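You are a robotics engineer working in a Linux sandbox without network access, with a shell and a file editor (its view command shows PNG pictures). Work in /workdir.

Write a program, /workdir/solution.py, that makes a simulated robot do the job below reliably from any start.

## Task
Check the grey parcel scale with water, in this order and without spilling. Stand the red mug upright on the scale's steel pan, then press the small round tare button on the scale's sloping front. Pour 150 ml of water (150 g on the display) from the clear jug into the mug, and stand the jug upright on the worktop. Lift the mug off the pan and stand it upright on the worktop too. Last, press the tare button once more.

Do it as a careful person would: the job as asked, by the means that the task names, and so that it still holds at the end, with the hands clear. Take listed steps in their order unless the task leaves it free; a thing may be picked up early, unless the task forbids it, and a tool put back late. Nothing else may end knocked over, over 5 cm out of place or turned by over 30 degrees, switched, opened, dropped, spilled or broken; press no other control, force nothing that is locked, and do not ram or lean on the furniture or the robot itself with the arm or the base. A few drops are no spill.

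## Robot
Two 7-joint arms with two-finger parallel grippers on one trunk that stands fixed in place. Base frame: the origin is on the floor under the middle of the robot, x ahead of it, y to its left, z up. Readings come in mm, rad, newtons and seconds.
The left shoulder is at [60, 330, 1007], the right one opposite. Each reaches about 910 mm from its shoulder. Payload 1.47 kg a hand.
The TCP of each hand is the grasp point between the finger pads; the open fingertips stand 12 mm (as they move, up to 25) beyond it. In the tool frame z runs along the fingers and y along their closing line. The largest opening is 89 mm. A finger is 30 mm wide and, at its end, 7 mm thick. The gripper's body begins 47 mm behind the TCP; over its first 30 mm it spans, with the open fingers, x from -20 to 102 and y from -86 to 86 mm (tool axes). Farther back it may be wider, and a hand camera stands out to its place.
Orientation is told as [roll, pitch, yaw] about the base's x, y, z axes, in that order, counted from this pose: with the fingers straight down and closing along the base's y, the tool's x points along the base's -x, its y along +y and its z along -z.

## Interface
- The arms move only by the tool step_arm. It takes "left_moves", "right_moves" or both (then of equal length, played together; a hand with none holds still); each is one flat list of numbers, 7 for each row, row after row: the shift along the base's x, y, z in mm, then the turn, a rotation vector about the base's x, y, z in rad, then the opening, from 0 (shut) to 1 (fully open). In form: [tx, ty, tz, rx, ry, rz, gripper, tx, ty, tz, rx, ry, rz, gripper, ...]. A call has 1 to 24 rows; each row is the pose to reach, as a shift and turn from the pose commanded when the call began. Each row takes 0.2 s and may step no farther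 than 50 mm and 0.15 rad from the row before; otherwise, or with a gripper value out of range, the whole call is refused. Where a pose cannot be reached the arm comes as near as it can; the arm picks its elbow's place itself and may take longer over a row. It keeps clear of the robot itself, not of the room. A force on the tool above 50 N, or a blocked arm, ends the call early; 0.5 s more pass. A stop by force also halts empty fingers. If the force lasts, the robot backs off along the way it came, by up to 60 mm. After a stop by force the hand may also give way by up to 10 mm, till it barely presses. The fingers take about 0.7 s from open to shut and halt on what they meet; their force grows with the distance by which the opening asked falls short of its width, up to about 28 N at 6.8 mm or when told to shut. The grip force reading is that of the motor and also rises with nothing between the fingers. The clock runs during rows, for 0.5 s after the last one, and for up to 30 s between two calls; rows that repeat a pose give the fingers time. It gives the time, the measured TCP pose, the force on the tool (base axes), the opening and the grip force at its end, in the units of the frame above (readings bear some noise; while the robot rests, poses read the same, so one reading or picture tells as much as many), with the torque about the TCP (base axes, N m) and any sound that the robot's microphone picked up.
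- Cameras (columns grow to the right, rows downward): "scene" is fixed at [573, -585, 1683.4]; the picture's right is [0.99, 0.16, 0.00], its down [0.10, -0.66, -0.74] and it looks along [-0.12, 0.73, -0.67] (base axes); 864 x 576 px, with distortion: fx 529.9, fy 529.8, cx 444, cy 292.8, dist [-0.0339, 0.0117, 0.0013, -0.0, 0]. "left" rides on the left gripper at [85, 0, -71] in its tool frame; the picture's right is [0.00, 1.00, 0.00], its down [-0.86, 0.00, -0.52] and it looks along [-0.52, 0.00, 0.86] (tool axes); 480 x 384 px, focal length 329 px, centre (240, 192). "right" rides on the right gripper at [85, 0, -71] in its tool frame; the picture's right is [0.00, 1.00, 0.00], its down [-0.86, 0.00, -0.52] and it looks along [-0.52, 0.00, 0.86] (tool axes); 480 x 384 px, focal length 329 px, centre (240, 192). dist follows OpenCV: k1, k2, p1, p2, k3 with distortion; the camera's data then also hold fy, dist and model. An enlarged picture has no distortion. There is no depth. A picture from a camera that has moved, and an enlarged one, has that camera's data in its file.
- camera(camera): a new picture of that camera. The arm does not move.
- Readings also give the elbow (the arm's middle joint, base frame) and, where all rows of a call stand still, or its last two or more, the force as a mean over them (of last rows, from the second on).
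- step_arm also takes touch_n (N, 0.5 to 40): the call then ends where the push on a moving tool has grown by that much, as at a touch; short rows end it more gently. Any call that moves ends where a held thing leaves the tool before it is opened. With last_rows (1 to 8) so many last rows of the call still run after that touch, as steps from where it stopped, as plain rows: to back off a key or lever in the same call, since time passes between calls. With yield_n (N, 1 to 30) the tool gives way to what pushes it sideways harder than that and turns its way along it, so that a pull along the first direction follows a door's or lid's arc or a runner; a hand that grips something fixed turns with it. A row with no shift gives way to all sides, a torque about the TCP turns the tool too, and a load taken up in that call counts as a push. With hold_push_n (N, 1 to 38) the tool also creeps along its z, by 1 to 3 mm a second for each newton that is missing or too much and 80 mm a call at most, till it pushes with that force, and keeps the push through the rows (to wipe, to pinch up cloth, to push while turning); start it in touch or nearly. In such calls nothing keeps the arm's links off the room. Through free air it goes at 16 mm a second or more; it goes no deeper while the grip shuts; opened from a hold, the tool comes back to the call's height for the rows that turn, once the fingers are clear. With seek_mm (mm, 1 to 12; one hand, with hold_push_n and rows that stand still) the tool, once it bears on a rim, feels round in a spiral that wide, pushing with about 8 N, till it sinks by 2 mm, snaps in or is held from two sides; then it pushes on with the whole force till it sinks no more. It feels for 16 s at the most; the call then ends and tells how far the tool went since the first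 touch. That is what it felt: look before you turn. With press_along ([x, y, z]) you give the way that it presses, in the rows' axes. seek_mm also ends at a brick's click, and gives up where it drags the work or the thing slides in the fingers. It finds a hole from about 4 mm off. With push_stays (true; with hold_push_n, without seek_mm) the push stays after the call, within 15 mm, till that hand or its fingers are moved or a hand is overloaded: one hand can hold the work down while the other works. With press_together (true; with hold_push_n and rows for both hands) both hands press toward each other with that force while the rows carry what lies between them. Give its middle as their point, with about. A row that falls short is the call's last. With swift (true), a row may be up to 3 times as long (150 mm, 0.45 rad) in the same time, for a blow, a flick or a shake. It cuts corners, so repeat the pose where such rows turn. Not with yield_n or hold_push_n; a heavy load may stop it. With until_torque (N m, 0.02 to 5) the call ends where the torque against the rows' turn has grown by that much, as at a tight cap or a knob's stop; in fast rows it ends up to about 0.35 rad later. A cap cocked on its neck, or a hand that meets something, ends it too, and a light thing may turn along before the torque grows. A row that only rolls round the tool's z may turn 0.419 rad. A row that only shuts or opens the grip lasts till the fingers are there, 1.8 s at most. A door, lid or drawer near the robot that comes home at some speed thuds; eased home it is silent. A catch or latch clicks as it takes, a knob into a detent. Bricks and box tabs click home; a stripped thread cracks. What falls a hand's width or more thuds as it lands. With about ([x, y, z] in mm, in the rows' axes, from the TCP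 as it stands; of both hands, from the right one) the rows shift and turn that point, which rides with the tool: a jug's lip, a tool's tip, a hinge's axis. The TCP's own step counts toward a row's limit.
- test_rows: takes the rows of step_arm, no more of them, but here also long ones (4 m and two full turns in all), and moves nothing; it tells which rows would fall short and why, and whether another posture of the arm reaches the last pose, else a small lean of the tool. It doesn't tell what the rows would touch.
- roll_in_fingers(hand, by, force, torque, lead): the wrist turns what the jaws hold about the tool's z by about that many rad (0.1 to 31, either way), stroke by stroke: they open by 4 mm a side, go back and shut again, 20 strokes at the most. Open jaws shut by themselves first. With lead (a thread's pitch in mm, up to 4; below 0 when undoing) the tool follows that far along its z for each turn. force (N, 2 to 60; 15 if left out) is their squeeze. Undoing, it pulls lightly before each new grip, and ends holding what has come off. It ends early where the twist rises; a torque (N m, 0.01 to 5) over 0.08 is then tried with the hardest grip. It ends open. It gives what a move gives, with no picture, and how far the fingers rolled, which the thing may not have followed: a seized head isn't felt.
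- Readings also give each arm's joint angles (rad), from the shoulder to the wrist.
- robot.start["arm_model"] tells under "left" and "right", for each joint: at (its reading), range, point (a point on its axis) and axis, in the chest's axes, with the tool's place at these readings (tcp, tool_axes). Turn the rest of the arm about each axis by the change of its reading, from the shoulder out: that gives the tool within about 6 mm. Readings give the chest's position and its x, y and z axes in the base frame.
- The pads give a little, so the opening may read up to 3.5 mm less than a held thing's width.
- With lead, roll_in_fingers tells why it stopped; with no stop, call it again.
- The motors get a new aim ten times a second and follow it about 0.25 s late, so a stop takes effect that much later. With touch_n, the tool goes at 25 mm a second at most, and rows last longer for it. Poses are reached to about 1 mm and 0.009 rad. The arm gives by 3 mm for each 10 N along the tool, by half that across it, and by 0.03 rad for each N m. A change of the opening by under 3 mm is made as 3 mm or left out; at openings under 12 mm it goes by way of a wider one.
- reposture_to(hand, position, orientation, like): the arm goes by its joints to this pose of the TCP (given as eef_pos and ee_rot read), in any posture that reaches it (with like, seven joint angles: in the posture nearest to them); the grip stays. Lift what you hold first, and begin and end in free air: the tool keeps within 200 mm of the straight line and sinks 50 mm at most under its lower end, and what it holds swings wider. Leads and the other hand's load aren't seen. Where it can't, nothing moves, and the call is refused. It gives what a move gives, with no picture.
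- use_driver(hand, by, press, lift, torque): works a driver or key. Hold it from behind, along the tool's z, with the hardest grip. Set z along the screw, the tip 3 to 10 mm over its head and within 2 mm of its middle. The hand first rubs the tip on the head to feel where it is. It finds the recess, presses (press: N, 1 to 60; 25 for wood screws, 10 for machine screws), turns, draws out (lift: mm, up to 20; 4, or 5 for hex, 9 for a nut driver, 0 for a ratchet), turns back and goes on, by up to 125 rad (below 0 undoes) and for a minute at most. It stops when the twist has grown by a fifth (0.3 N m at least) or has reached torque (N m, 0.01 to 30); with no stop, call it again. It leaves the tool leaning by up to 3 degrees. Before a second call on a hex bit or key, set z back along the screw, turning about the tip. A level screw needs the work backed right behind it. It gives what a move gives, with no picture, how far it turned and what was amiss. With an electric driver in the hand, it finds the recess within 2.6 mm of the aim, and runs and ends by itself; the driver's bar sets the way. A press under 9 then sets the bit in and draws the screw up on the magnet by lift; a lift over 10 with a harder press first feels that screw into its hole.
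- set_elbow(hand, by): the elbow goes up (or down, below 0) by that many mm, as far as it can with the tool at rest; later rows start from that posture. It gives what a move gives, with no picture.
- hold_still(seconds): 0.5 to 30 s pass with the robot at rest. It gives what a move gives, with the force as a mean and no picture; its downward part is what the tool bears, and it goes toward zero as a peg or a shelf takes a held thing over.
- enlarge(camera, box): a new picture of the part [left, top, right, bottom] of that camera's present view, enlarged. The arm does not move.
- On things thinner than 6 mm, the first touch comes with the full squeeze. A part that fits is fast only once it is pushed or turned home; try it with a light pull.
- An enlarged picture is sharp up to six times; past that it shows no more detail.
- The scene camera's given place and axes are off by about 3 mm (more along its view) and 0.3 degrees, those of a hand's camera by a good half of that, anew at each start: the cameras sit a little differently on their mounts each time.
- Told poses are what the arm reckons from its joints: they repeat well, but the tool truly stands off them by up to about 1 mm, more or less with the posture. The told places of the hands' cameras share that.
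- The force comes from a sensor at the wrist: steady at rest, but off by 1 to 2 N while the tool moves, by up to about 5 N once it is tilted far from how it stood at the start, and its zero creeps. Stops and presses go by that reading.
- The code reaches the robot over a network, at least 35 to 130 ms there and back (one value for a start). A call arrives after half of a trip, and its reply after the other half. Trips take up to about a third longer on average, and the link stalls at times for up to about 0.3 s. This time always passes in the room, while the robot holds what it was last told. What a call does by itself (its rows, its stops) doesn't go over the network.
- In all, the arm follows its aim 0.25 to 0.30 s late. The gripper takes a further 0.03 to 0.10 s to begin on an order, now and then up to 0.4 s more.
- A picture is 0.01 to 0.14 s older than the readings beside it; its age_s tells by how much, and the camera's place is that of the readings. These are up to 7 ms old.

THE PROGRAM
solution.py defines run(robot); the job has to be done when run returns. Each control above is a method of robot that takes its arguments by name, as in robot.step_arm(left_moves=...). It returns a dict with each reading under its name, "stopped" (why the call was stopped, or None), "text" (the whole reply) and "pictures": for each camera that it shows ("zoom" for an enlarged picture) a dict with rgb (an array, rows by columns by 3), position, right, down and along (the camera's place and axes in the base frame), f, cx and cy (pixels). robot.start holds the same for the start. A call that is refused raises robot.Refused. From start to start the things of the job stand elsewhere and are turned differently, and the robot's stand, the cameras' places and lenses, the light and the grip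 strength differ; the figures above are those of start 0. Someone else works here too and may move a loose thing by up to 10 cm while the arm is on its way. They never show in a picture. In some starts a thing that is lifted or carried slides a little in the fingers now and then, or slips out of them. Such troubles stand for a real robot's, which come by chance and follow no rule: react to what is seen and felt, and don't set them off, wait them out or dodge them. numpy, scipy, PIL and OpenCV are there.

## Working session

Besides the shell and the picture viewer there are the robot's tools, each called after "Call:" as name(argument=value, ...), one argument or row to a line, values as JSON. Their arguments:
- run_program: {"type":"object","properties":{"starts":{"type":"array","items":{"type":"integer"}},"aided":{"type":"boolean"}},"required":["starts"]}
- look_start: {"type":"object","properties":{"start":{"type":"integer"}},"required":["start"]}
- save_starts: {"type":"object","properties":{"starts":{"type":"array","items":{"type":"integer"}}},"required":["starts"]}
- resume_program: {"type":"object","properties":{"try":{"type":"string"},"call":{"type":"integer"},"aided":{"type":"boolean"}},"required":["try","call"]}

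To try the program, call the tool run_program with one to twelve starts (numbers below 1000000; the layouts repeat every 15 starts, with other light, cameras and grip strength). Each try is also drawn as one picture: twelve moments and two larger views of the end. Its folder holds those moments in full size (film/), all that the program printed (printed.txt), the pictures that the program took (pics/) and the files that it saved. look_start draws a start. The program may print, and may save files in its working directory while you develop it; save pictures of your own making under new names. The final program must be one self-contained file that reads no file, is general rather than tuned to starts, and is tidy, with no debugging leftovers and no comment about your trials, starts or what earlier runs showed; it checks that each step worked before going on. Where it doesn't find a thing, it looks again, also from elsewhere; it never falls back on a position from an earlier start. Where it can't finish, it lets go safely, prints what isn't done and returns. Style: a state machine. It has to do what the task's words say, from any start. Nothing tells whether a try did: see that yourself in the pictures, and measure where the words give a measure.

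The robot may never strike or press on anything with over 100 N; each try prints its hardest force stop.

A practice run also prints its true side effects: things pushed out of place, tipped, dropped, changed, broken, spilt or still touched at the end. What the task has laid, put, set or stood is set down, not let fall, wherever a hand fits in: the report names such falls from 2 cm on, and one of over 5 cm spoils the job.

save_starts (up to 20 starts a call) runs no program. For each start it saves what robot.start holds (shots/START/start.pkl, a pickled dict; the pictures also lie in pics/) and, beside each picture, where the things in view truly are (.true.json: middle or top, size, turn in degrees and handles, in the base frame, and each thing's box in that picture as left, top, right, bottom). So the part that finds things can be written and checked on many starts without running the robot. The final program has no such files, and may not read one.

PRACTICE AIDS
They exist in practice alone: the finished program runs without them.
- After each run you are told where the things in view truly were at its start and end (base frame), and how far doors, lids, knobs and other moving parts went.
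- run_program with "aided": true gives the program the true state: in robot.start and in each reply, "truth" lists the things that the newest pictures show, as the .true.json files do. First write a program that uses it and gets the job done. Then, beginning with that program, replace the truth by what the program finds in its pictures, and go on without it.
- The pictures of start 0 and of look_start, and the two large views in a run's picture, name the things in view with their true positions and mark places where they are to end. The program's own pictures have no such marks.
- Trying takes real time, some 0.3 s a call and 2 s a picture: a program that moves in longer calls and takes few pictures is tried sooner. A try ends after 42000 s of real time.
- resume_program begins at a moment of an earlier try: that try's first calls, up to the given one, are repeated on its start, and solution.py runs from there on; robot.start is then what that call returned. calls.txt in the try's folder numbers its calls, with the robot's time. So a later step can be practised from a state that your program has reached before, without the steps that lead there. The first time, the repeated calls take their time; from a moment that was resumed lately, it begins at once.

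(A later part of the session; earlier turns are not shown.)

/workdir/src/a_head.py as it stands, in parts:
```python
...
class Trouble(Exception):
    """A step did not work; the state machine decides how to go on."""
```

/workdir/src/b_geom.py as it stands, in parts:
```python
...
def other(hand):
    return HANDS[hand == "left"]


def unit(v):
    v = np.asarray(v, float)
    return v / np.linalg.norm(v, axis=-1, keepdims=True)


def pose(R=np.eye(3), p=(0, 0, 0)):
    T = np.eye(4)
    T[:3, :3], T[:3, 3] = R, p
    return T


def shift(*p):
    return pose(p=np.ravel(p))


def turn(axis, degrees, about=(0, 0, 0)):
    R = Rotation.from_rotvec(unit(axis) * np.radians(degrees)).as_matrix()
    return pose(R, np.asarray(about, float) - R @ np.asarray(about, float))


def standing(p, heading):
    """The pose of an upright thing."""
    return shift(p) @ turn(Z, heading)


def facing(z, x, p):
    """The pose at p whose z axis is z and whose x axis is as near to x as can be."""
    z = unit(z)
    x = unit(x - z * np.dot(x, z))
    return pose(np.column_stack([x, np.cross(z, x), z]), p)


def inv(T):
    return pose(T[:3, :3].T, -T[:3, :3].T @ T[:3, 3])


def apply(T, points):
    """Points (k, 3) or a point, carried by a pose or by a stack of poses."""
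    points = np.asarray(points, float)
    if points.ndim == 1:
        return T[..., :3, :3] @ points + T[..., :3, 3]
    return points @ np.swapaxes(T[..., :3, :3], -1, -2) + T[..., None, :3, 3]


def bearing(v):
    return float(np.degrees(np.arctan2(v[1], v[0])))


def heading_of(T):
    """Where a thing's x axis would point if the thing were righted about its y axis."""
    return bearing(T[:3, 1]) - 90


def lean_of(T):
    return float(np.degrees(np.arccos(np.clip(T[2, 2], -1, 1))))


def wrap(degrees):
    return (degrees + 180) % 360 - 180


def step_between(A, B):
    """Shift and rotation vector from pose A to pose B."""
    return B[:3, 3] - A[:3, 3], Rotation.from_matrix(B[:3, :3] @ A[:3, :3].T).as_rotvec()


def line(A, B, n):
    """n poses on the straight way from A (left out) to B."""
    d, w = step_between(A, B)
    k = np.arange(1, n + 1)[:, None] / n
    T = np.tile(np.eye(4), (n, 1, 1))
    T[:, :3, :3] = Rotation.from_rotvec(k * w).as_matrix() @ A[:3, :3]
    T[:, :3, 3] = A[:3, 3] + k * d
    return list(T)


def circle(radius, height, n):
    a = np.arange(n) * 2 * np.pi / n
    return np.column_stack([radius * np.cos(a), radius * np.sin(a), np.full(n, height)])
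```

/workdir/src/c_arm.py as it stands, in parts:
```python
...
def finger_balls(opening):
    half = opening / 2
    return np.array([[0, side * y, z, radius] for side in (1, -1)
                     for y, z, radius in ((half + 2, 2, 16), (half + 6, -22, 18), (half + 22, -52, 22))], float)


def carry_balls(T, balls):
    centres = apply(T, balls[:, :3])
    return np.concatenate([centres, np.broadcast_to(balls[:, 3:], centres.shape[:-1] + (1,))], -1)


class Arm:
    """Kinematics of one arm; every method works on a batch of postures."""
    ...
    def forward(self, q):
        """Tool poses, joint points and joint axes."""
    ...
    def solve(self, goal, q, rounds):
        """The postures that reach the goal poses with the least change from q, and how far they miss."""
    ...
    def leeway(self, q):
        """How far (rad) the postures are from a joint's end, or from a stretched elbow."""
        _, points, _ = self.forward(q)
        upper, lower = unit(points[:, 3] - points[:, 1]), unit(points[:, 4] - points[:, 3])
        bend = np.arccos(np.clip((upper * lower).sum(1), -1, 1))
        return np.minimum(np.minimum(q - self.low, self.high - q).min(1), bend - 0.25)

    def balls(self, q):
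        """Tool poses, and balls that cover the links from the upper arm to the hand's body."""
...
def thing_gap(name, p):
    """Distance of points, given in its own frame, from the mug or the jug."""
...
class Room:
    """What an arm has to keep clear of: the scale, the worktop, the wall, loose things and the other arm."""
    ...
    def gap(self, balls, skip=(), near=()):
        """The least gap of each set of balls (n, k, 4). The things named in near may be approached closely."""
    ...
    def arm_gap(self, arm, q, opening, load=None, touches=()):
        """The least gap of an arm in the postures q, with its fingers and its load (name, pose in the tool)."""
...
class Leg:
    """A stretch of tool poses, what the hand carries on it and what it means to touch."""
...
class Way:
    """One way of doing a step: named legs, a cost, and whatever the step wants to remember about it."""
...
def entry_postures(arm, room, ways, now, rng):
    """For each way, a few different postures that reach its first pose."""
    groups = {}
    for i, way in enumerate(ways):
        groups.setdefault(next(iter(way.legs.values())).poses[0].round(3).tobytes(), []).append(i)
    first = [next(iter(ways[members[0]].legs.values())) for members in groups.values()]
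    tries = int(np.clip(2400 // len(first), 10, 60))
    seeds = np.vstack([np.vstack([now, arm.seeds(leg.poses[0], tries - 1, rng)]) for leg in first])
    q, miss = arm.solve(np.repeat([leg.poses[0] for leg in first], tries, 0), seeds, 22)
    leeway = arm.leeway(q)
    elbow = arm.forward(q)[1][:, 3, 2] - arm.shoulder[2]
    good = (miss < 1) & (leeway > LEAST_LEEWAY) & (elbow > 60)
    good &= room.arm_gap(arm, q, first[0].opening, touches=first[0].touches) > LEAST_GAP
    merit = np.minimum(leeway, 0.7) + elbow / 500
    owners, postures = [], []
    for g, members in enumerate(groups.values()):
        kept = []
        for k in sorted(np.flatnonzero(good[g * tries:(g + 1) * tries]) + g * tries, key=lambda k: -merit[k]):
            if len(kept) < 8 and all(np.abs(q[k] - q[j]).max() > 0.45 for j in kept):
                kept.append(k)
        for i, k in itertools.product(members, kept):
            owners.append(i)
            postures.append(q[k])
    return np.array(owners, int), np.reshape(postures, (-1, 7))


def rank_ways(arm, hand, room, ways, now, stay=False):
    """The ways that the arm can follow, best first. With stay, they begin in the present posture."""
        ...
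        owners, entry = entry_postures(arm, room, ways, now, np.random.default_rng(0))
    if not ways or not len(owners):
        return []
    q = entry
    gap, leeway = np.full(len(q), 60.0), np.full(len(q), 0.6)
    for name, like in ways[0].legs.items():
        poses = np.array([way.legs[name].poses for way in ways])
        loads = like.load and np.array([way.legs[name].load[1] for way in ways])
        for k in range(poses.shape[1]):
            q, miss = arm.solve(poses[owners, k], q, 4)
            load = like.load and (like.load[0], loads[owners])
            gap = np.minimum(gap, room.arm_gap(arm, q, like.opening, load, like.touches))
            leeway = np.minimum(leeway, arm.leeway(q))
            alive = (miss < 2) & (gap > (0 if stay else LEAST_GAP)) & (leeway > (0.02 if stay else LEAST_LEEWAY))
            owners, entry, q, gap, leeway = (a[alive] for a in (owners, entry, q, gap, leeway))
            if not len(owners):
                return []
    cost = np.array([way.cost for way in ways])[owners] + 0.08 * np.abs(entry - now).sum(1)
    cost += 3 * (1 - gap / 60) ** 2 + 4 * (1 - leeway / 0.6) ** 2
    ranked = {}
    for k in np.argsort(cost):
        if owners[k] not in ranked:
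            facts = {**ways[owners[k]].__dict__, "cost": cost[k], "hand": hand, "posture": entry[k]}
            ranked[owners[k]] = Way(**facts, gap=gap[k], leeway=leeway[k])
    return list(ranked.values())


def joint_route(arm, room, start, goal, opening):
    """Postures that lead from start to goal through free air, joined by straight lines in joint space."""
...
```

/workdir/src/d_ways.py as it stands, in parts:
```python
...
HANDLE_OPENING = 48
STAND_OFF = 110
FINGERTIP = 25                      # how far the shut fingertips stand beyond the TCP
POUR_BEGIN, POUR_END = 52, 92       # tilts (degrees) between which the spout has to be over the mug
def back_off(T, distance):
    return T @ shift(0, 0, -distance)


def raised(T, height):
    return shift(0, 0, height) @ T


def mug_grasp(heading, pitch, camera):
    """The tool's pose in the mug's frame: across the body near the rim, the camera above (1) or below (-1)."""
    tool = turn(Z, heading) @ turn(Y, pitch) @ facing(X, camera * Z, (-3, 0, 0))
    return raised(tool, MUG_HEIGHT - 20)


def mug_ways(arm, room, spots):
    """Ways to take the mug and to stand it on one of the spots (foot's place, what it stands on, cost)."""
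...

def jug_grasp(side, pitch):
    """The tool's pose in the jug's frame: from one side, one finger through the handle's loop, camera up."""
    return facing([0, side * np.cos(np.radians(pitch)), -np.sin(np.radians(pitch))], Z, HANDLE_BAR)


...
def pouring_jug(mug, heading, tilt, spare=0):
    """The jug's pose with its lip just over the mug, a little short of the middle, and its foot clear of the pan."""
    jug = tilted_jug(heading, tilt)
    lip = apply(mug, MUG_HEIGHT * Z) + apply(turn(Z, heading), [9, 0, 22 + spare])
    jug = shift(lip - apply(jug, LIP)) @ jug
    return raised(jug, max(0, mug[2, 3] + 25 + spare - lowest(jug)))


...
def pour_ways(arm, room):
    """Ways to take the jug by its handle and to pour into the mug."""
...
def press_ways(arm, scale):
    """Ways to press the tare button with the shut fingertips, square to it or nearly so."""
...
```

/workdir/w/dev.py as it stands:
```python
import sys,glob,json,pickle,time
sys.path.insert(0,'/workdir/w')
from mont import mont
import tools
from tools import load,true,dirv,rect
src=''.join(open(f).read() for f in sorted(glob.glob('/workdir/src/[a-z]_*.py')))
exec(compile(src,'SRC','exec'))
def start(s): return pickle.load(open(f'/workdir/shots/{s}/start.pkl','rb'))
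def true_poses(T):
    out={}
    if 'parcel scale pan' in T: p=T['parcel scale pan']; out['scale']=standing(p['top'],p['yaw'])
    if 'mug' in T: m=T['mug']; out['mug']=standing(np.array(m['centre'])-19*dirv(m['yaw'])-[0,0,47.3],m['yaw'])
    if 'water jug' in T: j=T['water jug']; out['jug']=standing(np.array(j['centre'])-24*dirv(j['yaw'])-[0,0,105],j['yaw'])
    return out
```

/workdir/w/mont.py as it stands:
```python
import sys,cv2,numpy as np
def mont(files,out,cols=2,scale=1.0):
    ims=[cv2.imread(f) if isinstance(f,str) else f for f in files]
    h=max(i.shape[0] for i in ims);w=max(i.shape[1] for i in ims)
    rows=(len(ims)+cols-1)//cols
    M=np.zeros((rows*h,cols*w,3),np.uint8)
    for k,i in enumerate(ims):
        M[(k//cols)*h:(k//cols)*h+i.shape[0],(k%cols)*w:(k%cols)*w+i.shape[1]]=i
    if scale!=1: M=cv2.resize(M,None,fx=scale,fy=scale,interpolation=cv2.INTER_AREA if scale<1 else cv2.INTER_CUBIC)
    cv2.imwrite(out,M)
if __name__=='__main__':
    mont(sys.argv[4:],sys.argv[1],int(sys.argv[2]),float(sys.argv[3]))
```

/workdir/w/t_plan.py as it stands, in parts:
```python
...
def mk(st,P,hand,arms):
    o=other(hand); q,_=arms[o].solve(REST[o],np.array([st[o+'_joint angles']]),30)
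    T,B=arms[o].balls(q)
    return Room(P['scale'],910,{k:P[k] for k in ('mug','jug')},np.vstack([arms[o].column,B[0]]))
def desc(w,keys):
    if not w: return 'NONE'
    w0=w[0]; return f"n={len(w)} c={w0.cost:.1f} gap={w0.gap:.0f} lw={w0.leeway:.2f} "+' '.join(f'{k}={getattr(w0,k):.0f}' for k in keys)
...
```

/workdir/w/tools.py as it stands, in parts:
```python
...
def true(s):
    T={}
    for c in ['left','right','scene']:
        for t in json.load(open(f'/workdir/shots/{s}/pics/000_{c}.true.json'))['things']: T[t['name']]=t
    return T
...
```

```bash
cd /workdir/w; cat > t_relay.py <<'E'
from t_plan import *
for s in (2,3,8,13,14,1):
    st=start(s); P=true_poses(true(s)); arms={h:Arm(st,h) for h in HANDS}; S=P['scale']
    now={h:np.array(st[h+'_joint angles']) for h in HANDS}
    print('--',s,'jug',apply(inv(S),P['jug'][:3,3]).round(),wrap(heading_of(P['jug'])-heading_of(S)))
    pan=[(apply(S,[0,-40,0]),'scale',0)]
    for r,b in ((130,-270),(140,-330),(150,-390),(190,-270),(190,-390),(-50,-400)):
        spot=apply(S,[r,b,-105]); 
        if thing_gap('jug',apply(inv(P['jug']),spot+60*Z))<60: continue
        out=[]
        for hd in (0,45,135,180,-135,-45):
            room=mk(st,dict(P,mug=standing(spot,heading_of(S)+hd)),'left',arms)
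            w=rank_ways(arms['left'],'left',room,mug_ways(arms['left'],room,pan),now['left']); out.append(f'{hd}:{w[0].cost:.1f}/{w[0].gap:.0f}' if w else f'{hd}:-')
        room=mk(st,P,'right',arms); w=rank_ways(arms['right'],'right',room,mug_ways(arms['right'],room,[(spot,'worktop',0)]),now['right'])
        hs=sorted({int(round(wrap(heading_of(x.put@x.held)-heading_of(S))/45)*45) for x in w})
        print('  ',r,b,' '.join(out),'| right',desc(w,[]),hs)
E
python3 t_relay.py
```

```text
-- 2 jug [ -39. -305. -105.] -117.0
   130 -270 0:- 45:3.2/12 135:- 180:- -135:3.2/12 -45:- | right n=30 c=1.9 gap=25 lw=0.60  [-90, -45, 0]
   140 -330 0:- 45:1.9/32 135:5.7/34 180:- -135:2.7/19 -45:- | right n=71 c=1.1 gap=44 lw=0.60  [-135, -90, -45, 0]
   150 -390 0:1.5/39 45:1.5/39 135:- 180:2.5/38 -135:2.5/20 -45:- | right n=85 c=1.0 gap=44 lw=0.60  [-180, -135, -90, -45]
   190 -270 0:5.1/13 45:2.9/20 135:- 180:5.1/13 -135:2.9/19 -45:- | right n=52 c=1.6 gap=32 lw=0.54  [-135, -90, -45]
   190 -390 0:1.6/38 45:1.6/38 135:- 180:1.8/38 -135:2.1/30 -45:- | right n=85 c=1.0 gap=44 lw=0.60  [-180, -135, -90, -45]
-- 3 jug [  21. -357. -105.] 99.0
   130 -270 0:- 45:- 135:- 180:- -135:- -45:- | right NONE []
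   140 -330 0:- 45:- 135:- 180:- -135:- -45:- | right NONE []
   150 -390 0:- 45:- 135:- 180:- -135:- -45:- | right n=20 c=2.1 gap=24 lw=0.60  [-135, -90, -45]
   190 -270 0:4.8/17 45:- 135:4.8/17 180:4.8/17 -135:- -45:4.8/17 | right n=16 c=1.7 gap=29 lw=0.60  [-135, -90]
   190 -390 0:- 45:2.8/22 135:- 180:- -135:- -45:- | right n=63 c=1.6 gap=30 lw=0.60  [-180, -135, -90, -45, 180]
-- 8 jug [  40. -417. -105.] 157.0
   130 -270 0:2.0/24 45:2.1/23 135:2.0/24 180:2.0/24 -135:2.1/23 -45:2.0/24 | right n=36 c=2.2 gap=25 lw=0.57  [-180, -135, -90, -45, 0, 180]
   140 -330 0:- 45:4.4/23 135:2.8/15 180:- -135:- -45:2.8/15 | right NONE []
   190 -270 0:2.1/23 45:2.1/23 135:2.1/21 180:2.1/22 -135:2.1/23 -45:2.1/21 | right n=82 c=1.6 gap=33 lw=0.60  [-180, -135, -90, -45, 0, 180]
   190 -390 0:- 45:- 135:- 180:- -135:- -45:- | right n=4 c=2.6 gap=18 lw=0.60  [-135, -90]
-- 13 jug [  37. -352. -105.] 156.0
   130 -270 0:- 45:- 135:- 180:- -135:- -45:- | right NONE []
   190 -270 0:3.6/24 45:4.2/23 135:3.6/24 180:3.6/24 -135:4.2/23 -45:3.6/24 | right n=22 c=2.0 gap=29 lw=0.50  [0, 45, 90]
   190 -390 0:- 45:4.6/12 135:- 180:- -135:- -45:- | right n=67 c=1.6 gap=36 lw=0.60  [0, 45, 90, 135]
-- 14 jug [  45. -316. -105.] -175.0
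   150 -390 0:- 45:- 135:- 180:- -135:- -45:- | right n=45 c=2.4 gap=19 lw=0.60  [45, 90]
   190 -270 0:- 45:- 135:- 180:- -135:- -45:- | right n=6 c=3.2 gap=15 lw=0.60  [45, 90]
   190 -390 0:- 45:3.5/27 135:- 180:- -135:- -45:- | right n=168 c=1.2 gap=44 lw=0.60  [0, 45, 90, 135]
   -50 -400 0:- 45:- 135:- 180:3.3/19 -135:3.3/19 -45:3.4/20 | right NONE []
-- 1 jug [  49. -438. -105.] 86.0
   130 -270 0:- 45:- 135:2.6/20 180:- -135:- -45:2.6/20 | right NONE []
   140 -330 0:- 45:- 135:- 180:- -135:- -45:- | right NONE []
   190 -270 0:2.5/17 45:2.7/13 135:2.5/17 180:2.5/17 -135:2.7/13 -45:2.5/17 | right n=32 c=2.1 gap=29 lw=0.51  [45, 90]
   190 -390 0:- 45:- 135:- 180:- -135:- -45:- | right n=23 c=2.7 gap=17 lw=0.60  [45, 90]
```

```bash
cd /workdir; python3 - <<'E'
s=open('src/d_ways.py').read()
a=s.index("def mug_grasp"); b=s.index("def jug_grasp")
s=s[:a]+'''def mug_grasps(mug, outward):
    """Tool poses in the mug's frame, with their costs: across the body, or on the rim where that can't be done."""
    for (pitch, camera), swing in itertools.product(((15, 1), (30, 1), (45, 1), (60, 1), (72, 1), (84, 1), (75, -1)),
                                                    range(-90, 91, 15)):
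        heading = wrap(outward + swing - heading_of(mug))
        tool = turn(Y, pitch) @ facing(X, camera * Z, (-3, 0, 0))
        cost = abs(swing) / 200 + abs(pitch - 55) / 60
        # The mug's handle has to be beyond the fingers, or under a steep hand.
        if abs(heading) < 55 or (abs(heading) > 125 and pitch >= 45):
            yield turn(Z, heading) @ shift(0, 0, MUG_HEIGHT - 20) @ tool, 89, cost
        for side in (1, -1):
            if pitch >= 60 and abs(wrap(heading + 90 * side)) > 55:
                yield turn(Z, heading) @ shift(0, side * (MUG_RADIUS - 2), MUG_HEIGHT - 10) @ tool, 36, cost + 1.5


def mug_taking(arm, room):
    """Ways to get hold of the mug."""
    mug = room.things["mug"]
    ways = []
    for grasp, opening, cost in mug_grasps(mug, bearing(mug[:3, 3] - arm.shoulder)):
        take, entry = mug @ grasp, back_off(mug @ grasp, MUG_STAND_OFF)
        ways.append(Way({"enter": Leg([entry], opening=opening), "reach": Leg(line(entry, take, 3), None, ("mug",), opening)},
                        cost, take=take, held=inv(grasp), opening=opening))
    return ways


def mug_carrying(arm, room, taken, spots):
    """The ways that go on from a hold on the mug and stand it on a spot (foot's place, its ground, cost)."""
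    take, held, opening = taken.take, taken.held, taken.opening
    load, grip = ("mug", held), opening - 12
    mug = take @ held
    origin = "scale" if mug[2, 3] > room.worktop + PAN_HEIGHT / 2 else "worktop"
    ways = []
    for (spot, ground, cost), swing in itertools.product(spots, (-45, -22, 0, 22, 45)):
        heading = bearing(spot - arm.shoulder) + swing - bearing(np.cross(held[1, :3] * np.sign(held[0, 2] + 1e-6), Z))
        put = standing(spot, heading) @ inv(held)
        up, over = raised(take, 38), raised(put, 38)
        low, high = (up, over) if up[2, 3] < over[2, 3] else (over, up)
        across = np.cross(Z, unit(high[:3, 3] - low[:3, 3] + 1e-3 * X))
        for part, bow, clearance in ((0, 0, 38), (0.3, 0, 30), (0.25, 55, 30), (0.25, -55, 30), (0, 0, 135)):
            via = shift(bow * across) @ (line(low, high, 20)[round(20 * part) - 1] if part else low)
            via = raised(via, room.worktop + PAN_HEIGHT + clearance - (via @ held)[2, 3])
            legs = {"lift": Leg(line(take, up, 1), load, (origin,), grip),
                    "carry": Leg(line(up, via, 6) + line(via, over, 6), load, (), grip),
                    "lower": Leg(line(over, put, 1), load, (ground,), grip),
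                    "leave": Leg(line(put, back_off(put, MUG_STAND_OFF), 2), None, ("mug",), opening)}
            ways.append(Way({**taken.legs, **legs}, taken.plain_cost + cost + abs(swing) / 200 + clearance / 150 + part,
                            take=take, put=put, held=held, opening=opening, ground=ground))
    return ways


'''+s[b:]
s=s.replace("STAND_OFF = 110\n","STAND_OFF, MUG_STAND_OFF = 110, 85\n")
open('src/d_ways.py','w').write(s)
s=open('src/c_arm.py').read()
s=s.replace('''"cost": cost[k], "hand": hand, "posture": entry[k]}
            ranked[owners[k]] = Way(**facts, gap=gap[k], leeway=leeway[k])''','''"cost": cost[k], "hand": hand, "posture": entry[k],
                     "plain_cost": ways[owners[k]].cost, "gap": gap[k], "leeway": leeway[k]}
            ranked[owners[k]] = Way(**facts)''')
s=s.replace('''    half = opening / 2
    return np.array([[0, side * y, z, radius] for side in (1, -1)
                     for y, z, radius in ((half + 2, 2, 16), (half + 6, -22, 18), (half + 22, -52, 22))], float)''',
'''    shut = np.array([[0, side * y, z, radius] for side in (1, -1)
                     for y, z, radius in ((2, 2, 16), (6, -22, 18), (22, -52, 22))], float)
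    return shut + np.asarray(opening)[..., None, None] / 2 * np.sign(shut) * [0, 1, 0, 0]''')
s=s.replace('''    centres = apply(T, balls[:, :3])
    return np.concatenate([centres, np.broadcast_to(balls[:, 3:], centres.shape[:-1] + (1,))], -1)''','''    centres = apply(T, balls[..., :3])
    return np.concatenate([centres, np.broadcast_to(balls[..., 3:], centres.shape[:-1] + (1,))], -1)''')
s=s.replace("room.arm_gap(arm, q, first[0].opening, touches=first[0].touches)","room.arm_gap(arm, q, np.repeat([leg.opening for leg in first], tries), touches=first[0].touches)")
s=s.replace('''        for k in range(poses.shape[1]):''','''        openings = np.array([way.legs[name].opening for way in ways])
        for k in range(poses.shape[1]):''').replace("room.arm_gap(arm, q, like.opening, load, like.touches)","room.arm_gap(arm, q, openings[owners], load, like.touches)")
open('src/c_arm.py','w').write(s)
E
cat > w/t_mug.py <<'E'
from t_plan import *
def plan_mug(arm,h,room,now,spots):
    holds=rank_ways(arm,h,room,mug_taking(arm,room),now)
    ways=[w for t in holds[:30] for w in mug_carrying(arm,room,t,spots)]
    return holds,rank_ways(arm,h,room,ways,now)
if __name__=='__main__':
  for s in range(15):
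    st=start(s); P=true_poses(true(s)); arms={h:Arm(st,h) for h in HANDS}; S=P['scale']
    out=''
    for h in HANDS:
        t=time.time(); now=np.array(st[h+'_joint angles']); room=mk(st,P,h,arms)
        holds,w=plan_mug(arms[h],h,room,now,[(apply(S,[r,b,0]),'scale',c) for r,b,c in ((0,-40,0),(60,-50,0.5))])
        out+=f' | {h} holds {len(holds)} '+desc(w,['opening'])+(f' pitch={90-np.degrees(np.arccos(-w[0].take[2,2])):.0f}' if w else '')+f' {time.time()-t:.1f}s'
    print(s,out)
E
cd w; python3 t_mug.py
```

```text
0  | left holds 74 NONE 7.5s | right holds 77 NONE 5.7s
1  | left holds 45 NONE 4.5s | right holds 87 NONE 5.7s
2  | left holds 17 NONE 2.1s | right holds 72 NONE 5.9s
3  | left holds 15 NONE 2.1s | right holds 51 NONE 6.0s
4  | left holds 95 n=42 c=3.9 gap=37 lw=0.17 opening=89 pitch=84 7.1s | right holds 98 NONE 6.6s
5  | left holds 109 NONE 6.1s | right holds 120 NONE 6.6s
6  | left holds 68 NONE 5.9s | right holds 75 NONE 5.3s
7  | left holds 80 n=121 c=2.4 gap=37 lw=0.38 opening=89 pitch=84 7.8s | right holds 106 NONE 6.3s
8  | left holds 40 NONE 5.0s | right holds 81 NONE 6.0s
9  | left holds 85 NONE 7.1s | right holds 92 NONE 5.8s
10  | left holds 66 NONE 5.3s | right holds 100 NONE 6.9s
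11  | left holds 111 NONE 6.8s | right holds 121 NONE 6.4s
12  | left holds 44 NONE 4.1s | right holds 116 NONE 6.1s
13  | left holds 8 NONE 1.2s | right holds 52 NONE 6.8s
14  | left holds 10 NONE 1.2s | right holds 85 NONE 6.6s
```

```bash
cd /workdir; python3 - <<'E'
s=open('src/d_ways.py').read()
s=s.replace("@ tool, 89, cost","@ tool, heading, 89, cost").replace("yield turn(Z, heading) @ shift(0, side * (MUG_RADIUS - 2), MUG_HEIGHT - 10) @ tool, 36, cost + 1.5","on_rim = shift(0, side * (MUG_RADIUS - 2), MUG_HEIGHT - 10)\n                yield turn(Z, heading) @ on_rim @ tool, heading, 36, cost + 1.5")
s=s.replace("for grasp, opening, cost in mug_grasps","for grasp, heading, opening, cost in mug_grasps").replace("cost, take=take, held=inv(grasp), opening=opening))","cost, take=take, held=inv(grasp), heading=heading, opening=opening))")
s=s.replace("""        heading = bearing(spot - arm.shoulder) + swing - bearing(np.cross(held[1, :3] * np.sign(held[0, 2] + 1e-6), Z))
        put = standing(spot, heading) @ inv(held)""","""        put = standing(spot, bearing(spot - arm.shoulder) + swing - taken.heading) @ inv(held)""")
s=s.replace("take=take, put=put, held=held, opening=opening, ground=ground","take=take, put=put, held=held, heading=taken.heading, opening=opening, ground=ground")
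s=s.replace("""        for part, bow, clearance in""","""        straight = line(low, high, 4)[0]
        for part, bow, clearance in""").replace("(0.3, 0, 30), (0.25, 55, 30)","(0.25, 0, 30), (0.25, 55, 30)").replace("(line(low, high, 20)[round(20 * part) - 1] if part else low)","(straight if part else low)")
open('src/d_ways.py','w').write(s)
s=open('src/b_geom.py').read()
s=s.replace('''def turn(axis, degrees, about=(0, 0, 0)):
    R = Rotation.from_rotvec(unit(axis) * np.radians(degrees)).as_matrix()
''','''def rotation(vector):
    return cv2.Rodrigues(np.asarray(vector, float))[0]


def turn(axis, degrees, about=(0, 0, 0)):
    R = rotation(unit(axis) * np.radians(degrees))
''')
s=s.replace("Rotation.from_matrix(B[:3, :3] @ A[:3, :3].T).as_rotvec()","cv2.Rodrigues(B[:3, :3] @ A[:3, :3].T)[0].ravel()")
a=s.index("    k = np.arange(1, n + 1)[:, None] / n"); b=s.index("def circle")
s=s[:a]+"    return [pose(rotation(w * k / n) @ A[:3, :3], A[:3, 3] + d * k / n) for k in range(1, n + 1)]\n\n\n"+s[b:]
open('src/b_geom.py','w').write(s)
E
cd w; python3 t_mug.py
```

```text
0  | left holds 74 n=948 c=1.7 gap=37 lw=0.59 opening=89 pitch=84 8.4s | right holds 77 NONE 6.0s
1  | left holds 45 n=366 c=2.3 gap=26 lw=0.60 opening=89 pitch=72 6.0s | right holds 87 NONE 6.0s
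2  | left holds 17 n=124 c=3.2 gap=30 lw=0.28 opening=89 pitch=72 2.4s | right holds 72 NONE 6.4s
3  | left holds 15 n=112 c=3.2 gap=22 lw=0.35 opening=89 pitch=72 2.3s | right holds 51 NONE 5.9s
4  | left holds 95 n=997 c=1.5 gap=37 lw=0.53 opening=89 pitch=60 8.7s | right holds 98 NONE 7.4s
5  | left holds 109 n=203 c=1.7 gap=37 lw=0.43 opening=89 pitch=45 7.4s | right holds 120 NONE 7.4s
6  | left holds 68 n=450 c=1.6 gap=37 lw=0.60 opening=89 pitch=72 7.5s | right holds 75 NONE 6.1s
7  | left holds 80 n=1029 c=2.0 gap=30 lw=0.60 opening=89 pitch=72 9.2s | right holds 106 n=32 c=3.1 gap=34 lw=0.38 opening=89 pitch=30 7.1s
8  | left holds 40 n=794 c=2.1 gap=29 lw=0.60 opening=89 pitch=72 6.8s | right holds 81 NONE 6.7s
9  | left holds 85 n=781 c=1.8 gap=37 lw=0.60 opening=89 pitch=60 8.8s | right holds 92 n=418 c=1.6 gap=37 lw=0.46 opening=89 pitch=60 7.2s
10  | left holds 66 n=936 c=1.4 gap=37 lw=0.60 opening=89 pitch=60 7.5s | right holds 100 NONE 7.3s
11  | left holds 111 n=563 c=1.4 gap=37 lw=0.60 opening=89 pitch=60 8.2s | right holds 121 n=120 c=2.0 gap=36 lw=0.47 opening=89 pitch=60 7.0s
12  | left holds 44 n=466 c=1.8 gap=28 lw=0.52 opening=89 pitch=60 4.7s | right holds 116 NONE 7.0s
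13  | left holds 8 n=73 c=3.7 gap=34 lw=0.44 opening=36 pitch=60 1.4s | right holds 52 n=6 c=5.1 gap=13 lw=0.26 opening=89 pitch=30 6.7s
14  | left holds 10 n=65 c=3.8 gap=22 lw=0.60 opening=36 pitch=60 1.4s | right holds 85 NONE 6.5s
```

```bash
cd /workdir; cat >> src/d_ways.py <<'E'
def look_ways(room, points, toward, distances, skip=(), cone=50):
    """Poses from which a hand's camera sees the points, from about the direction toward."""
    points = np.atleast_2d(points)
    middle = (points.min(0) + points.max(0)) / 2
    ways = []
    for azimuth, elevation, distance in itertools.product(range(0, 360, 18), (8, 22, 36, 50, 64, 78), distances):
        direction = apply(turn(Z, azimuth) @ turn(Y, -elevation), X)
        off = np.degrees(np.arccos(np.clip(direction @ unit(toward), -1, 1)))
        if off > cone:
            continue
        eye = middle + distance * direction
        rays = (eye + np.linspace(0.05, 0.86, 18)[:, None, None] * (points - eye)).reshape(1, -1, 3)
        sight = room.gap(np.concatenate([rays, np.zeros((1, rays.shape[1], 1))], -1), skip)[0]
        if sight < 8:
            continue
        for roll in (0, 180):
            # Aiming a little low in the picture keeps the points clear of the fingers.
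            camera = facing(-direction, np.cross(Z, -direction), eye) @ turn(Z, roll) @ turn(X, -7)
            seen = apply(inv(camera), points)
            u, v = (seen[:, :2] / seen[:, 2:]).T
            if np.abs(u).max() < 0.64 and v.min() > -0.52 and np.all(v < np.where(np.abs(u) < 0.26, 0.5, 0.13)):
                cost = (off / 35) ** 2 + distance / 350 + max(0, 1 - sight / 35)
                ways.append(Way({"enter": Leg([camera @ inv(CAMERA_MOUNT)])}, cost))
    return ways


def rest_ways(arm):
    """Poses beside the robot, out of the other arm's way."""
    out = np.sign(arm.shoulder[1])
    return [Way({"enter": Leg([shift(arm.shoulder + [x, out * y, 290]) @ turn(Z, out * yaw) @ pose(FINGERS_DOWN)])},
                abs(x - 200) / 100 + abs(y - 120) / 100)
            for x, y, yaw in itertools.product((120, 200, 280), (0, 120, 220), (0, 90, 180))]


E
cat > src/e_rig.py <<'E'
# ---------------------------------------------------------------- the robot

FULL_OPENING = 89.0


class Rig:
    """The robot's controls in terms of poses; it keeps the last readings and the poses last commanded."""

    def __init__(self, robot):
        self.robot, self.reading = robot, robot.start
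        self.arms = {hand: Arm(robot.start, hand) for hand in HANDS}
        self.aim = {hand: self.tool(hand) for hand in HANDS}
        self.opening = {hand: FULL_OPENING for hand in HANDS}

    def read(self, hand, name):
        return np.array(self.reading[f"{hand}_{name}"], float)

    def tool(self, hand):
        R = Rotation.from_euler("xyz", self.read(hand, "ee_rot")).as_matrix()
        return pose(R @ FINGERS_DOWN, self.read(hand, "eef_pos"))

    def joints(self, hand):
        return self.read(hand, "joint angles")

    def width(self, hand):
        return float(self.read(hand, "gripper_width"))

    def balls(self, hand):
        T, body = self.arms[hand].balls(self.joints(hand))
        return np.vstack([self.arms[hand].column, body[0], carry_balls(T[0], finger_balls(self.width(hand)))])

    def wait(self, seconds):
        self.reading = self.robot.hold_still(seconds=seconds)

    def steady_force(self, hand):
        self.wait(0.5)
        return self.read(hand, "contact_force")

    def step(self, hand, poses, **options):
        """One call with a row for each pose. Tells why the arm stopped early, if it did."""
        rows = [[*np.concatenate(step_between(self.aim[hand], T)), self.opening[hand] / FULL_OPENING] for T in poses]
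        self.reading = self.robot.step_arm(**{f"{hand}_moves": np.ravel(rows).tolist()}, **options)
        stopped = self.reading["stopped"] or ("out of reach" if "out of reach" in self.reading["text"] else None)
        self.aim[hand] = self.tool(hand) if stopped else poses[-1]
        return stopped

    def follow(self, hand, poses, mm=35.0, degrees=6.0, **options):
        """Goes through the poses at up to mm and degrees a row, starting and ending softly."""
        poses = [self.aim[hand], *poses]
        steps = [step_between(a, b) for a, b in zip(poses, poses[1:])]
        lengths = [max(np.linalg.norm(d) / mm, np.degrees(np.linalg.norm(w)) / degrees, 1e-6) for d, w in steps]
        marks = np.concatenate([[0], np.cumsum(lengths)])

        def at(mark):
            i = min(np.searchsorted(marks, mark, side="right"), len(steps)) - 1
            (d, w), k = steps[i], (mark - marks[i]) / lengths[i]
            return pose(rotation(k * w) @ poses[i][:3, :3], poses[i][:3, 3] + k * d)

        ends = np.linspace(0, marks[-1], int(marks[-1] / 21) + 2)
        for begin, end in zip(ends, ends[1:]):
            n = int(end - begin) + 3 if end - begin > 1 else 1
            pace = np.cumsum(np.minimum(np.minimum(np.arange(n), np.arange(n)[::-1]) + 1, 3) ** 0.6)
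            stopped = self.step(hand, [at(begin + (end - begin) * k) for k in pace / pace[-1]], **options)
            if stopped:
                return stopped
        return None

    def move(self, hand, poses, **options):
        """Like follow, where nothing should stop the arm."""
        stopped = self.follow(hand, poses, **options)
        if stopped:
            raise Trouble(f"the {hand} arm stopped: {stopped}")

    def grip(self, hand, opening):
        self.opening[hand] = opening
        self.step(hand, [self.aim[hand]])

    def go_to_posture(self, hand, room, goal):
        """Takes an empty hand through free air to the posture goal."""
        arm = self.arms[hand]
        route = joint_route(arm, room, self.joints(hand), goal, self.width(hand))
        if route is None:
            raise Trouble(f"no free way for the {hand} arm")
        for corner in route:
            start = self.joints(hand)
            for q in np.linspace(start, corner, int(np.abs(corner - start).max() / 1.1) + 2)[1:]:
                T = arm.forward(q)[0][0]
                angles = Rotation.from_matrix(T[:3, :3] @ FINGERS_DOWN).as_euler("xyz")
                try:
                    self.reading = self.robot.reposture_to(hand=hand, position=T[:3, 3].tolist(),
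                                                           orientation=angles.tolist(), like=q.tolist())
                except self.robot.Refused as refusal:
                    raise Trouble(f"the {hand} arm can't change its posture: {refusal}")
                self.aim[hand] = self.tool(hand) if self.reading["stopped"] else T
                if self.reading["stopped"] or np.abs(self.joints(hand) - q).max() > 0.5:
                    raise Trouble(f"the {hand} arm did not reach its posture")


E
cat > w/explore.py <<'E'
import pickle
def dirv(deg): a=np.radians(deg); return np.array([np.cos(a),np.sin(a),0])
def tr(r): return {t['name']:t for t in r.get('truth',[])}
def true_jug(j,guess):
    def res(x):
        T=pose(rotation(x[:3])@guess[:3,:3],guess[:3,3]+x[3:])
        return np.r_[apply(T,[24,0,105])-j['centre'],apply(T,[104.5,0,134])-j['handles'][0],lean_of(T)-j['tilt'],wrap(bearing(T[:3,0])-j['yaw'])*np.cos(np.radians(j['tilt']))]
    x=least_squares(res,np.zeros(6)+1e-3).x; return pose(rotation(x[:3])@guess[:3,:3],guess[:3,3]+x[3:])
def pix(c,P):
    P=np.atleast_2d(P)-c['position']; z=P@c['along']; return np.column_stack([c['f']*(P@c['right'])/z+c['cx'],c['f']*(P@c['down'])/z+c['cy']])
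def run(robot):
    np.set_printoptions(precision=2,suppress=True,linewidth=200)
    rig=Rig(robot); T=tr(robot.start); L,R='left','right'
    p=T['parcel scale pan']; S=standing(p['top'],p['yaw'])
    m=T['mug']; j=T['water jug']
    things={'mug':standing(np.array(m['centre'])-19*dirv(m['yaw'])-[0,0,47],m['yaw']),'jug':standing(np.array(j['centre'])-24*dirv(j['yaw'])-[0,0,105],j['yaw'])}
    room=lambda h,extra=np.zeros((0,4)):Room(S,910,dict(things),np.vstack([rig.balls(other(h)),extra]))
    def best(h,ways,rm=None): return rank_ways(rig.arms[h],h,rm or room(h),ways,rig.joints(h))[0]
    def show(h,tag):
        d,w=step_between(rig.aim[h],rig.tool(h)); print(f"{tag:10s} t={rig.reading['time']} err {d} {np.degrees(w)} F {rig.read(h,'contact_force')} w {rig.width(h)} q {rig.joints(h)}")
    def leg(h,way,name,**o):
        q=rig.joints(h)[None]
        for P in way.legs[name].poses: q,_=rig.arms[h].solve(P,q,6)
        s=rig.follow(h,way.legs[name].poses,**o); show(h,name); print('      stop',s,'dq',rig.joints(h)-q[0])
    def snap(cam,tag):
        r=robot.camera(camera=cam); pickle.dump(dict(r['pictures'][cam],truth=tr(r),tool={h:rig.tool(h) for h in HANDS}),open(f'{tag}_{cam}.pkl','wb')); return r
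    W=apply(S,WINDOW); front=-S[:3,1]
    def watch(points,toward,rm=None,skip=('display','post','scale','wall','mug')):
        rm=rm or room(R); w=best(R,look_ways(rm,points,toward,(380,480,600),skip),rm); rig.go_to_posture(R,rm,w.posture); show(R,'watch')
    def display(tag,c):
        uv=pix(c,W)[0]; h=c['f']*65/np.linalg.norm(W-c['position'])
        r=robot.enlarge(camera=R,box=[int(uv[0]-h),int(uv[1]-h*.8),int(uv[0]+h),int(uv[1]+h*.8)])
        pickle.dump(dict(r['pictures']['zoom'],S=S,t=rig.reading['time']),open(f'disp_{tag}.pkl','wb'))
    rig.go_to_posture(R,room(R),best(R,rest_ways(rig.arms[R])).posture); show(R,'rest')
    holds=rank_ways(rig.arms[L],L,room(L),mug_taking(rig.arms[L],room(L)),rig.joints(L))
    spot=apply(S,[0,-40,0])
    w=best(L,[x for t in holds[:15] for x in mug_carrying(rig.arms[L],room(L),t,[(spot,'scale',0)])])
    rig.go_to_posture(L,room(L),w.posture); rig.grip(L,w.opening); show(L,'enter'); snap(L,'mugpre')
    print(robot.test_rows(left_moves=np.ravel([[*np.concatenate(step_between(rig.aim[L],P)),1] for n in ('reach','lift','carry','lower') for P in w.legs[n].poses]).tolist()))
    leg(L,w,'reach',mm=10,touch_n=6); rig.grip(L,0); show(L,'shut')
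    leg(L,w,'lift',mm=12); print(rig.steady_force(L),tr(snap(L,'mugheld')).get('mug')); leg(L,w,'carry',mm=25)
    rig.follow(L,[raised(w.put,10)],mm=12); print(rig.follow(L,[raised(w.put,-12)],mm=2,touch_n=3)); show(L,'touch'); print(rig.tool(L)[:3,3]-w.put[:3,3],rig.steady_force(L))
    rig.grip(L,w.opening); leg(L,w,'leave',mm=15); things['mug']=w.put@w.held; print(tr(snap(L,'mugput')).get('mug'),apply(things['mug'],[19,0,47]))
    w=best(L,press_ways(rig.arms[L],S)); rig.go_to_posture(L,room(L),w.posture); rig.grip(L,89); snap(L,'button'); rig.grip(L,0)
    watch([W],front+0.2*Z); c=snap(R,'watch')['pictures'][R]; display('mug',c)
    rig.follow(L,[back_off(w.press,20)],mm=20); print(rig.follow(L,[back_off(w.press,-20)],mm=2,touch_n=8),rig.reading['text'][-200:]); show(L,'pressed'); print(apply(inv(w.press),rig.tool(L)[:3,3]))
    print(tr(snap(L,'pressed')).get('parcel scale tare button')); display('pressed',c)
    rig.follow(L,[back_off(w.press,90)],mm=20); display('tared',c)
    rig.go_to_posture(R,room(R),best(R,rest_ways(rig.arms[R])).posture)
    w=best(L,pour_ways(rig.arms[L],room(L))); print('pour',w.side,w.pitch,w.heading)
    rig.grip(L,HANDLE_OPENING); rig.go_to_posture(L,room(L),w.posture); snap(L,'jugpre')
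    leg(L,w,'reach',mm=10,touch_n=6); rig.grip(L,0); show(L,'shut'); leg(L,w,'lift',mm=10,degrees=2); print(rig.steady_force(L))
    def jug_now(tag):
        J=true_jug(tr(snap('scene',tag))['water jug'],rig.aim[L]@inv(w.grasp)); held=inv(rig.aim[L])@J
        D=w.grasp@held; print(tag,'tilt',round(lean_of(J),1),'in hand',np.degrees(cv2.Rodrigues(D[:3,:3])[0].ravel()),apply(D,HANDLE_BAR)-HANDLE_BAR,'lip',apply(D,LIP)-LIP,'w',rig.width(L),'T',rig.read(L,'wrist_torque')); return held
    held=jug_now('lifted'); leg(L,w,'carry',mm=18,degrees=3); held=jug_now('carried')
    M=things['mug']
    rig.follow(L,[pouring_jug(M,w.heading,t,15)@inv(held) for t in (45,50,55)],mm=10,degrees=2); held=jug_now('t55')
    rig.follow(L,[pouring_jug(M,w.heading,t)@inv(held) for t in (58,61)],mm=10,degrees=1); held=jug_now('t61')
    things.pop('jug'); rm=room(R,carry_balls(rig.aim[L]@held,JUG_BALLS))
    watch([W,apply(M,[0,0,100])],front+0.5*Z,rm); c=snap(R,'watch2')['pictures'][R]
    for tilt in range(63,85):
        rig.step(L,[pouring_jug(M,w.heading,tilt)@inv(held)]); t0=rig.reading['time']; d,rv=step_between(rig.aim[L],rig.tool(L))
        print('tilt',tilt,t0,'true',round(lean_of(rig.tool(L)@held),2),[l for l in rig.reading['text'].split('\n') if 'sound' in l or 'hear' in l])
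        if tilt>=70:
            for k in range(3): display(f'{tilt}_{k}',c); rig.wait(0.5 if k<2 else 2)
        display(f'{tilt}_3',c)
        if tilt in (70,75,80): jug_now(f't{tilt}'); snap(R,f't{tilt}')
    rig.follow(L,[pouring_jug(M,w.heading,t)@inv(held) for t in (75,65,55)],mm=10,degrees=3); display('end',c); jug_now('back')
E
cat > w/build.sh <<'E'
#!/bin/bash
cd /workdir; cat src/[a-z]_*.py "$@" > solution.py; python3 -m py_compile solution.py && wc -l solution.py
E
chmod +x w/build.sh; w/build.sh w/explore.py
```

```text
770 solution.py
```

Call:
run_program(
  starts=[2],
  aided=true,
)

```text
start 2: the program crashed; ended at 44 s after 25 calls; force stops 0; side effects: red mug tipped; picture: runs/006_start2/film.png
truly, at the start (base frame, mm): mug middle [667.0, -90.0, 957.0], turned -95.0 degrees; parcel scale pan top [750.0, 290.0, 1015.0], turned -45.0 degrees; parcel scale tare button middle [676.0, 132.0, 974.0], slid to -0.0 (shut 0.0, open 2.0); water jug middle [484.0, 95.0, 1015.0], turned -162.0 degrees; short worktop top [750.0, 85.0, 910.0], turned 45.0 degrees
truly, at the end (base frame, mm): mug middle [576.0, -184.0, 941.0], turned -68.0 degrees; parcel scale pan top [750.0, 290.0, 1015.0], turned -45.0 degrees; parcel scale tare button middle [676.0, 132.0, 974.0], slid to -0.0 (shut 0.0, open 2.0); water jug middle [484.0, 95.0, 1015.0], turned -162.0 degrees; short worktop top [750.0, 85.0, 910.0], turned 45.0 degrees; parcel scale middle [735.0, 276.0, 1120.0], turned -45.0 degrees; parcel middle [989.0, 93.0, 955.0], turned -45.0 degrees
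truly, parts that move: parcel scale tare button slides from 0 (shut) to 2 (open) mm: -0 at the start, -0 to -0 on the way, -0 at the end
, 'pictures': {}}
reach      t=12.1 err [0. 0. 0.] [0. 0. 0.] F [-0.3  0.9  0.6] w 88.8 q [ 0.46  0.67  0.17  1.05 -0.02  1.12 -0.27]
      stop stopped in row 8 (left hand): the force on the tool changed by as much as was asked; the commanded pose now lies on the row's line, as far along as the tool got dq [-0.01 -0.04  0.01 -0.02  0.    0.06 -0.  ]
shut       t=13.7 err [ 0.2  0.4 -0.9] [-0.01 -0.16 -0.08] F [-0.2  0.2 -0.3] w 0.0 q [ 0.46  0.67  0.17  1.06 -0.02  1.12 -0.27]
lift       t=15.1 err [ 0.06  0.08 -1.15] [ 0.08 -0.08 -0.09] F [-0.4  0.1 -0.4] w 0.0 q [ 0.47  0.73  0.16  0.94 -0.03  1.18 -0.26]
      stop None dq [ 0.   -0.    0.    0.01 -0.   -0.01 -0.  ]
[-0.4  0.2 -0.2] {'name': 'mug', 'centre': [576.0, -184.0, 941.0], 'size': [116.0, 78.0, 95.0], 'yaw': -68.0, 'tilt': 89, 'foot_top_z': [879.0, 1002.0], 'handles': [[587.0, -231.0, 917.0]]}
carry      t=20.7 err [-0.29  0.69 -0.45] [-0.12 -0.09 -0.24] F [-0.3  0.3 -0.7] w 0.0 q [ 0.14  0.46 -0.06  1.06  0.03  1.31 -0.02]
      stop None dq [-0.01 -0.01  0.01  0.01 -0.   -0.01 -0.01]
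None
touch      t=25.7 err [ 0.51  0.59 -0.25] [-0.13 -0.21 -0.36] F [-0.2  0.3  0. ] w 0.0 q [ 0.14  0.41 -0.05  1.27  0.03  1.14 -0.02]
[  0.51   0.59 -12.25] [-0.1  0.3 -0.1]
leave      t=30.7 err [ 0.33  0.19 -0.59] [-0.12 -0.15  0.1 ] F [ 0.   0.2 -0.3] w 88.8 q [ 0.14  0.4  -0.05  1.03  0.03  1.4  -0.01]
      stop None dq [-0.   -0.    0.    0.01 -0.   -0.01  0.  ]
{'name': 'mug', 'centre': [576.0, -184.0, 941.0], 'size': [116.0, 78.0, 95.0], 'yaw': -68.0, 'tilt': 89, 'foot_top_z': [879.0, 1002.0], 'handles': [[587.0, -231.0, 917.0]]} [ 733.28  246.64 1062.  ]
Traceback (most recent call last):
  File "solution.py", line 746, in run
    watch([W],front+0.2*Z); c=snap(R,'watch')['pictures'][R]; display('mug',c)
    ~~~~~^^^^^^^^^^^^^^^^^
  File "solution.py", line 730, in watch
    rm=rm or room(R); w=best(R,look_ways(rm,points,toward,(380,480,600),skip),rm); rig.go_to_posture(R,rm,w.posture); show(R,'watch')
                                                                                   ~~~~~~~~~~~~~~~~~^^^^^^^^^^^^^^^^
  File "solution.py", line 699, in go_to_posture
    raise Trouble(f"the {hand} arm did not reach its posture")
<run_path>.Trouble: the right arm did not reach its posture
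```

```bash
cd /workdir; head -5 runs/006_start2/printed.txt | cut -c1-700; cat runs/006_start2/calls.txt | tr '\n' ';'; python3 - <<'E'
import sys,pickle,cv2; sys.path.insert(0,'w')
from mont import mont
d=pickle.load(open('runs/006_start2/mugpre_left.pkl','rb')); print(d['truth'].get('mug'))
mont([d['rgb'][:,:,::-1]]+[cv2.resize(cv2.imread(f),(576,384)) for f in sorted(__import__('glob').glob('runs/006_start2/film/*'))[2:5]+sorted(__import__('glob').glob('runs/006_start2/film/*'))[-2:]],'w/a.png',3)
E
ls runs/006_start2/film
```

```text
rest       t=2.6 err [0.47 0.71 0.1 ] [-0.17  0.11  0.1 ] F [ 0.2 -0.1  0.5] w 88.8 q [ 0.02 -0.51 -0.26  1.46 -0.16  2.17 -1.87]
enter      t=8.6 err [ 0.09 -0.18  0.67] [0.18 0.01 0.  ] F [-0.2  0.2 -0.3] w 88.8 q [ 0.45  0.62  0.17  0.99 -0.02  1.23 -0.27]
{'stopped': None, 'text': 'every row is in reach', 'every row is in reach': '', 'truth': [{'name': 'mug', 'centre': [667.0, -90.0, 957.0], 'size': [116.0, 78.0, 95.0], 'yaw': -95.0, 'tilt': 0, 'foot_top_z': [910.0, 1005.0], 'handles': [[663.0, -143.0, 965.0]]}, {'name': 'parcel scale pan', 'top': [750.0, 290.0, 1015.0], 'size': [296.0, 220.0], 'yaw': -45.0}, {'name': 'parcel scale tare button', 'centre': [676.0, 132.0, 974.0], 'handles': [[676.0, 131.0, 976.0]], 'moves': 'slides', 'axis': [0.36, 0.36, -0.86], 'now': -0.0, 'shut_open': [0.0, 2.0]}, {'name': 'water jug', 'centre': [484.0, 95.0, 1015.0], 'size': [175.0, 119.0, 210.0], 'yaw': -162.0, 'tilt': 0, 'foot_top_z': [910.0, 1120.0], 'ha
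reach      t=12.1 err [0. 0. 0.] [0. 0. 0.] F [-0.3  0.9  0.6] w 88.8 q [ 0.46  0.67  0.17  1.05 -0.02  1.12 -0.27]
      stop stopped in row 8 (left hand): the force on the tool changed by as much as was asked; the commanded pose now lies on the row's line, as far along as the tool got dq [-0.01 -0.04  0.01 -0.02  0.    0.06 -0.  ]
1 2.6 s reposture_to;2 5.7 s reposture_to;3 7.7 s reposture_to;4 8.6 s step_arm;5 8.7 s camera;6 8.8 s test_rows;7 12.1 s step_arm;8 13.7 s step_arm;9 15.1 s step_arm;10 16.3 s hold_still;11 16.4 s camera;12 20.7 s step_arm;13 22.3 s step_arm;14 25.7 s step_arm;15 26.8 s hold_still;16 28.2 s step_arm;17 30.7 s step_arm;18 30.8 s camera;19 32.2 s reposture_to;20 33.4 s reposture_to;21 34.2 s step_arm;22 34.3 s camera;23 35.8 s step_arm;24 37.8 s reposture_to;25 43.7 s reposture_to;{'name': 'mug', 'centre': [667.0, -90.0, 957.0], 'size': [116.0, 78.0, 95.0], 'yaw': -95.0, 'tilt': 0, 'foot_top_z': [910.0, 1005.0], 'handles': [[663.0, -143.0, 965.0]]}
00_0s.png
01_6s.png
02_6s.png
03_12s.png
04_21s.png
05_26s.png
06_26s.png
07_31s.png
08_38s.png
09_44s.png
10_44s.png
11_44s.png
```

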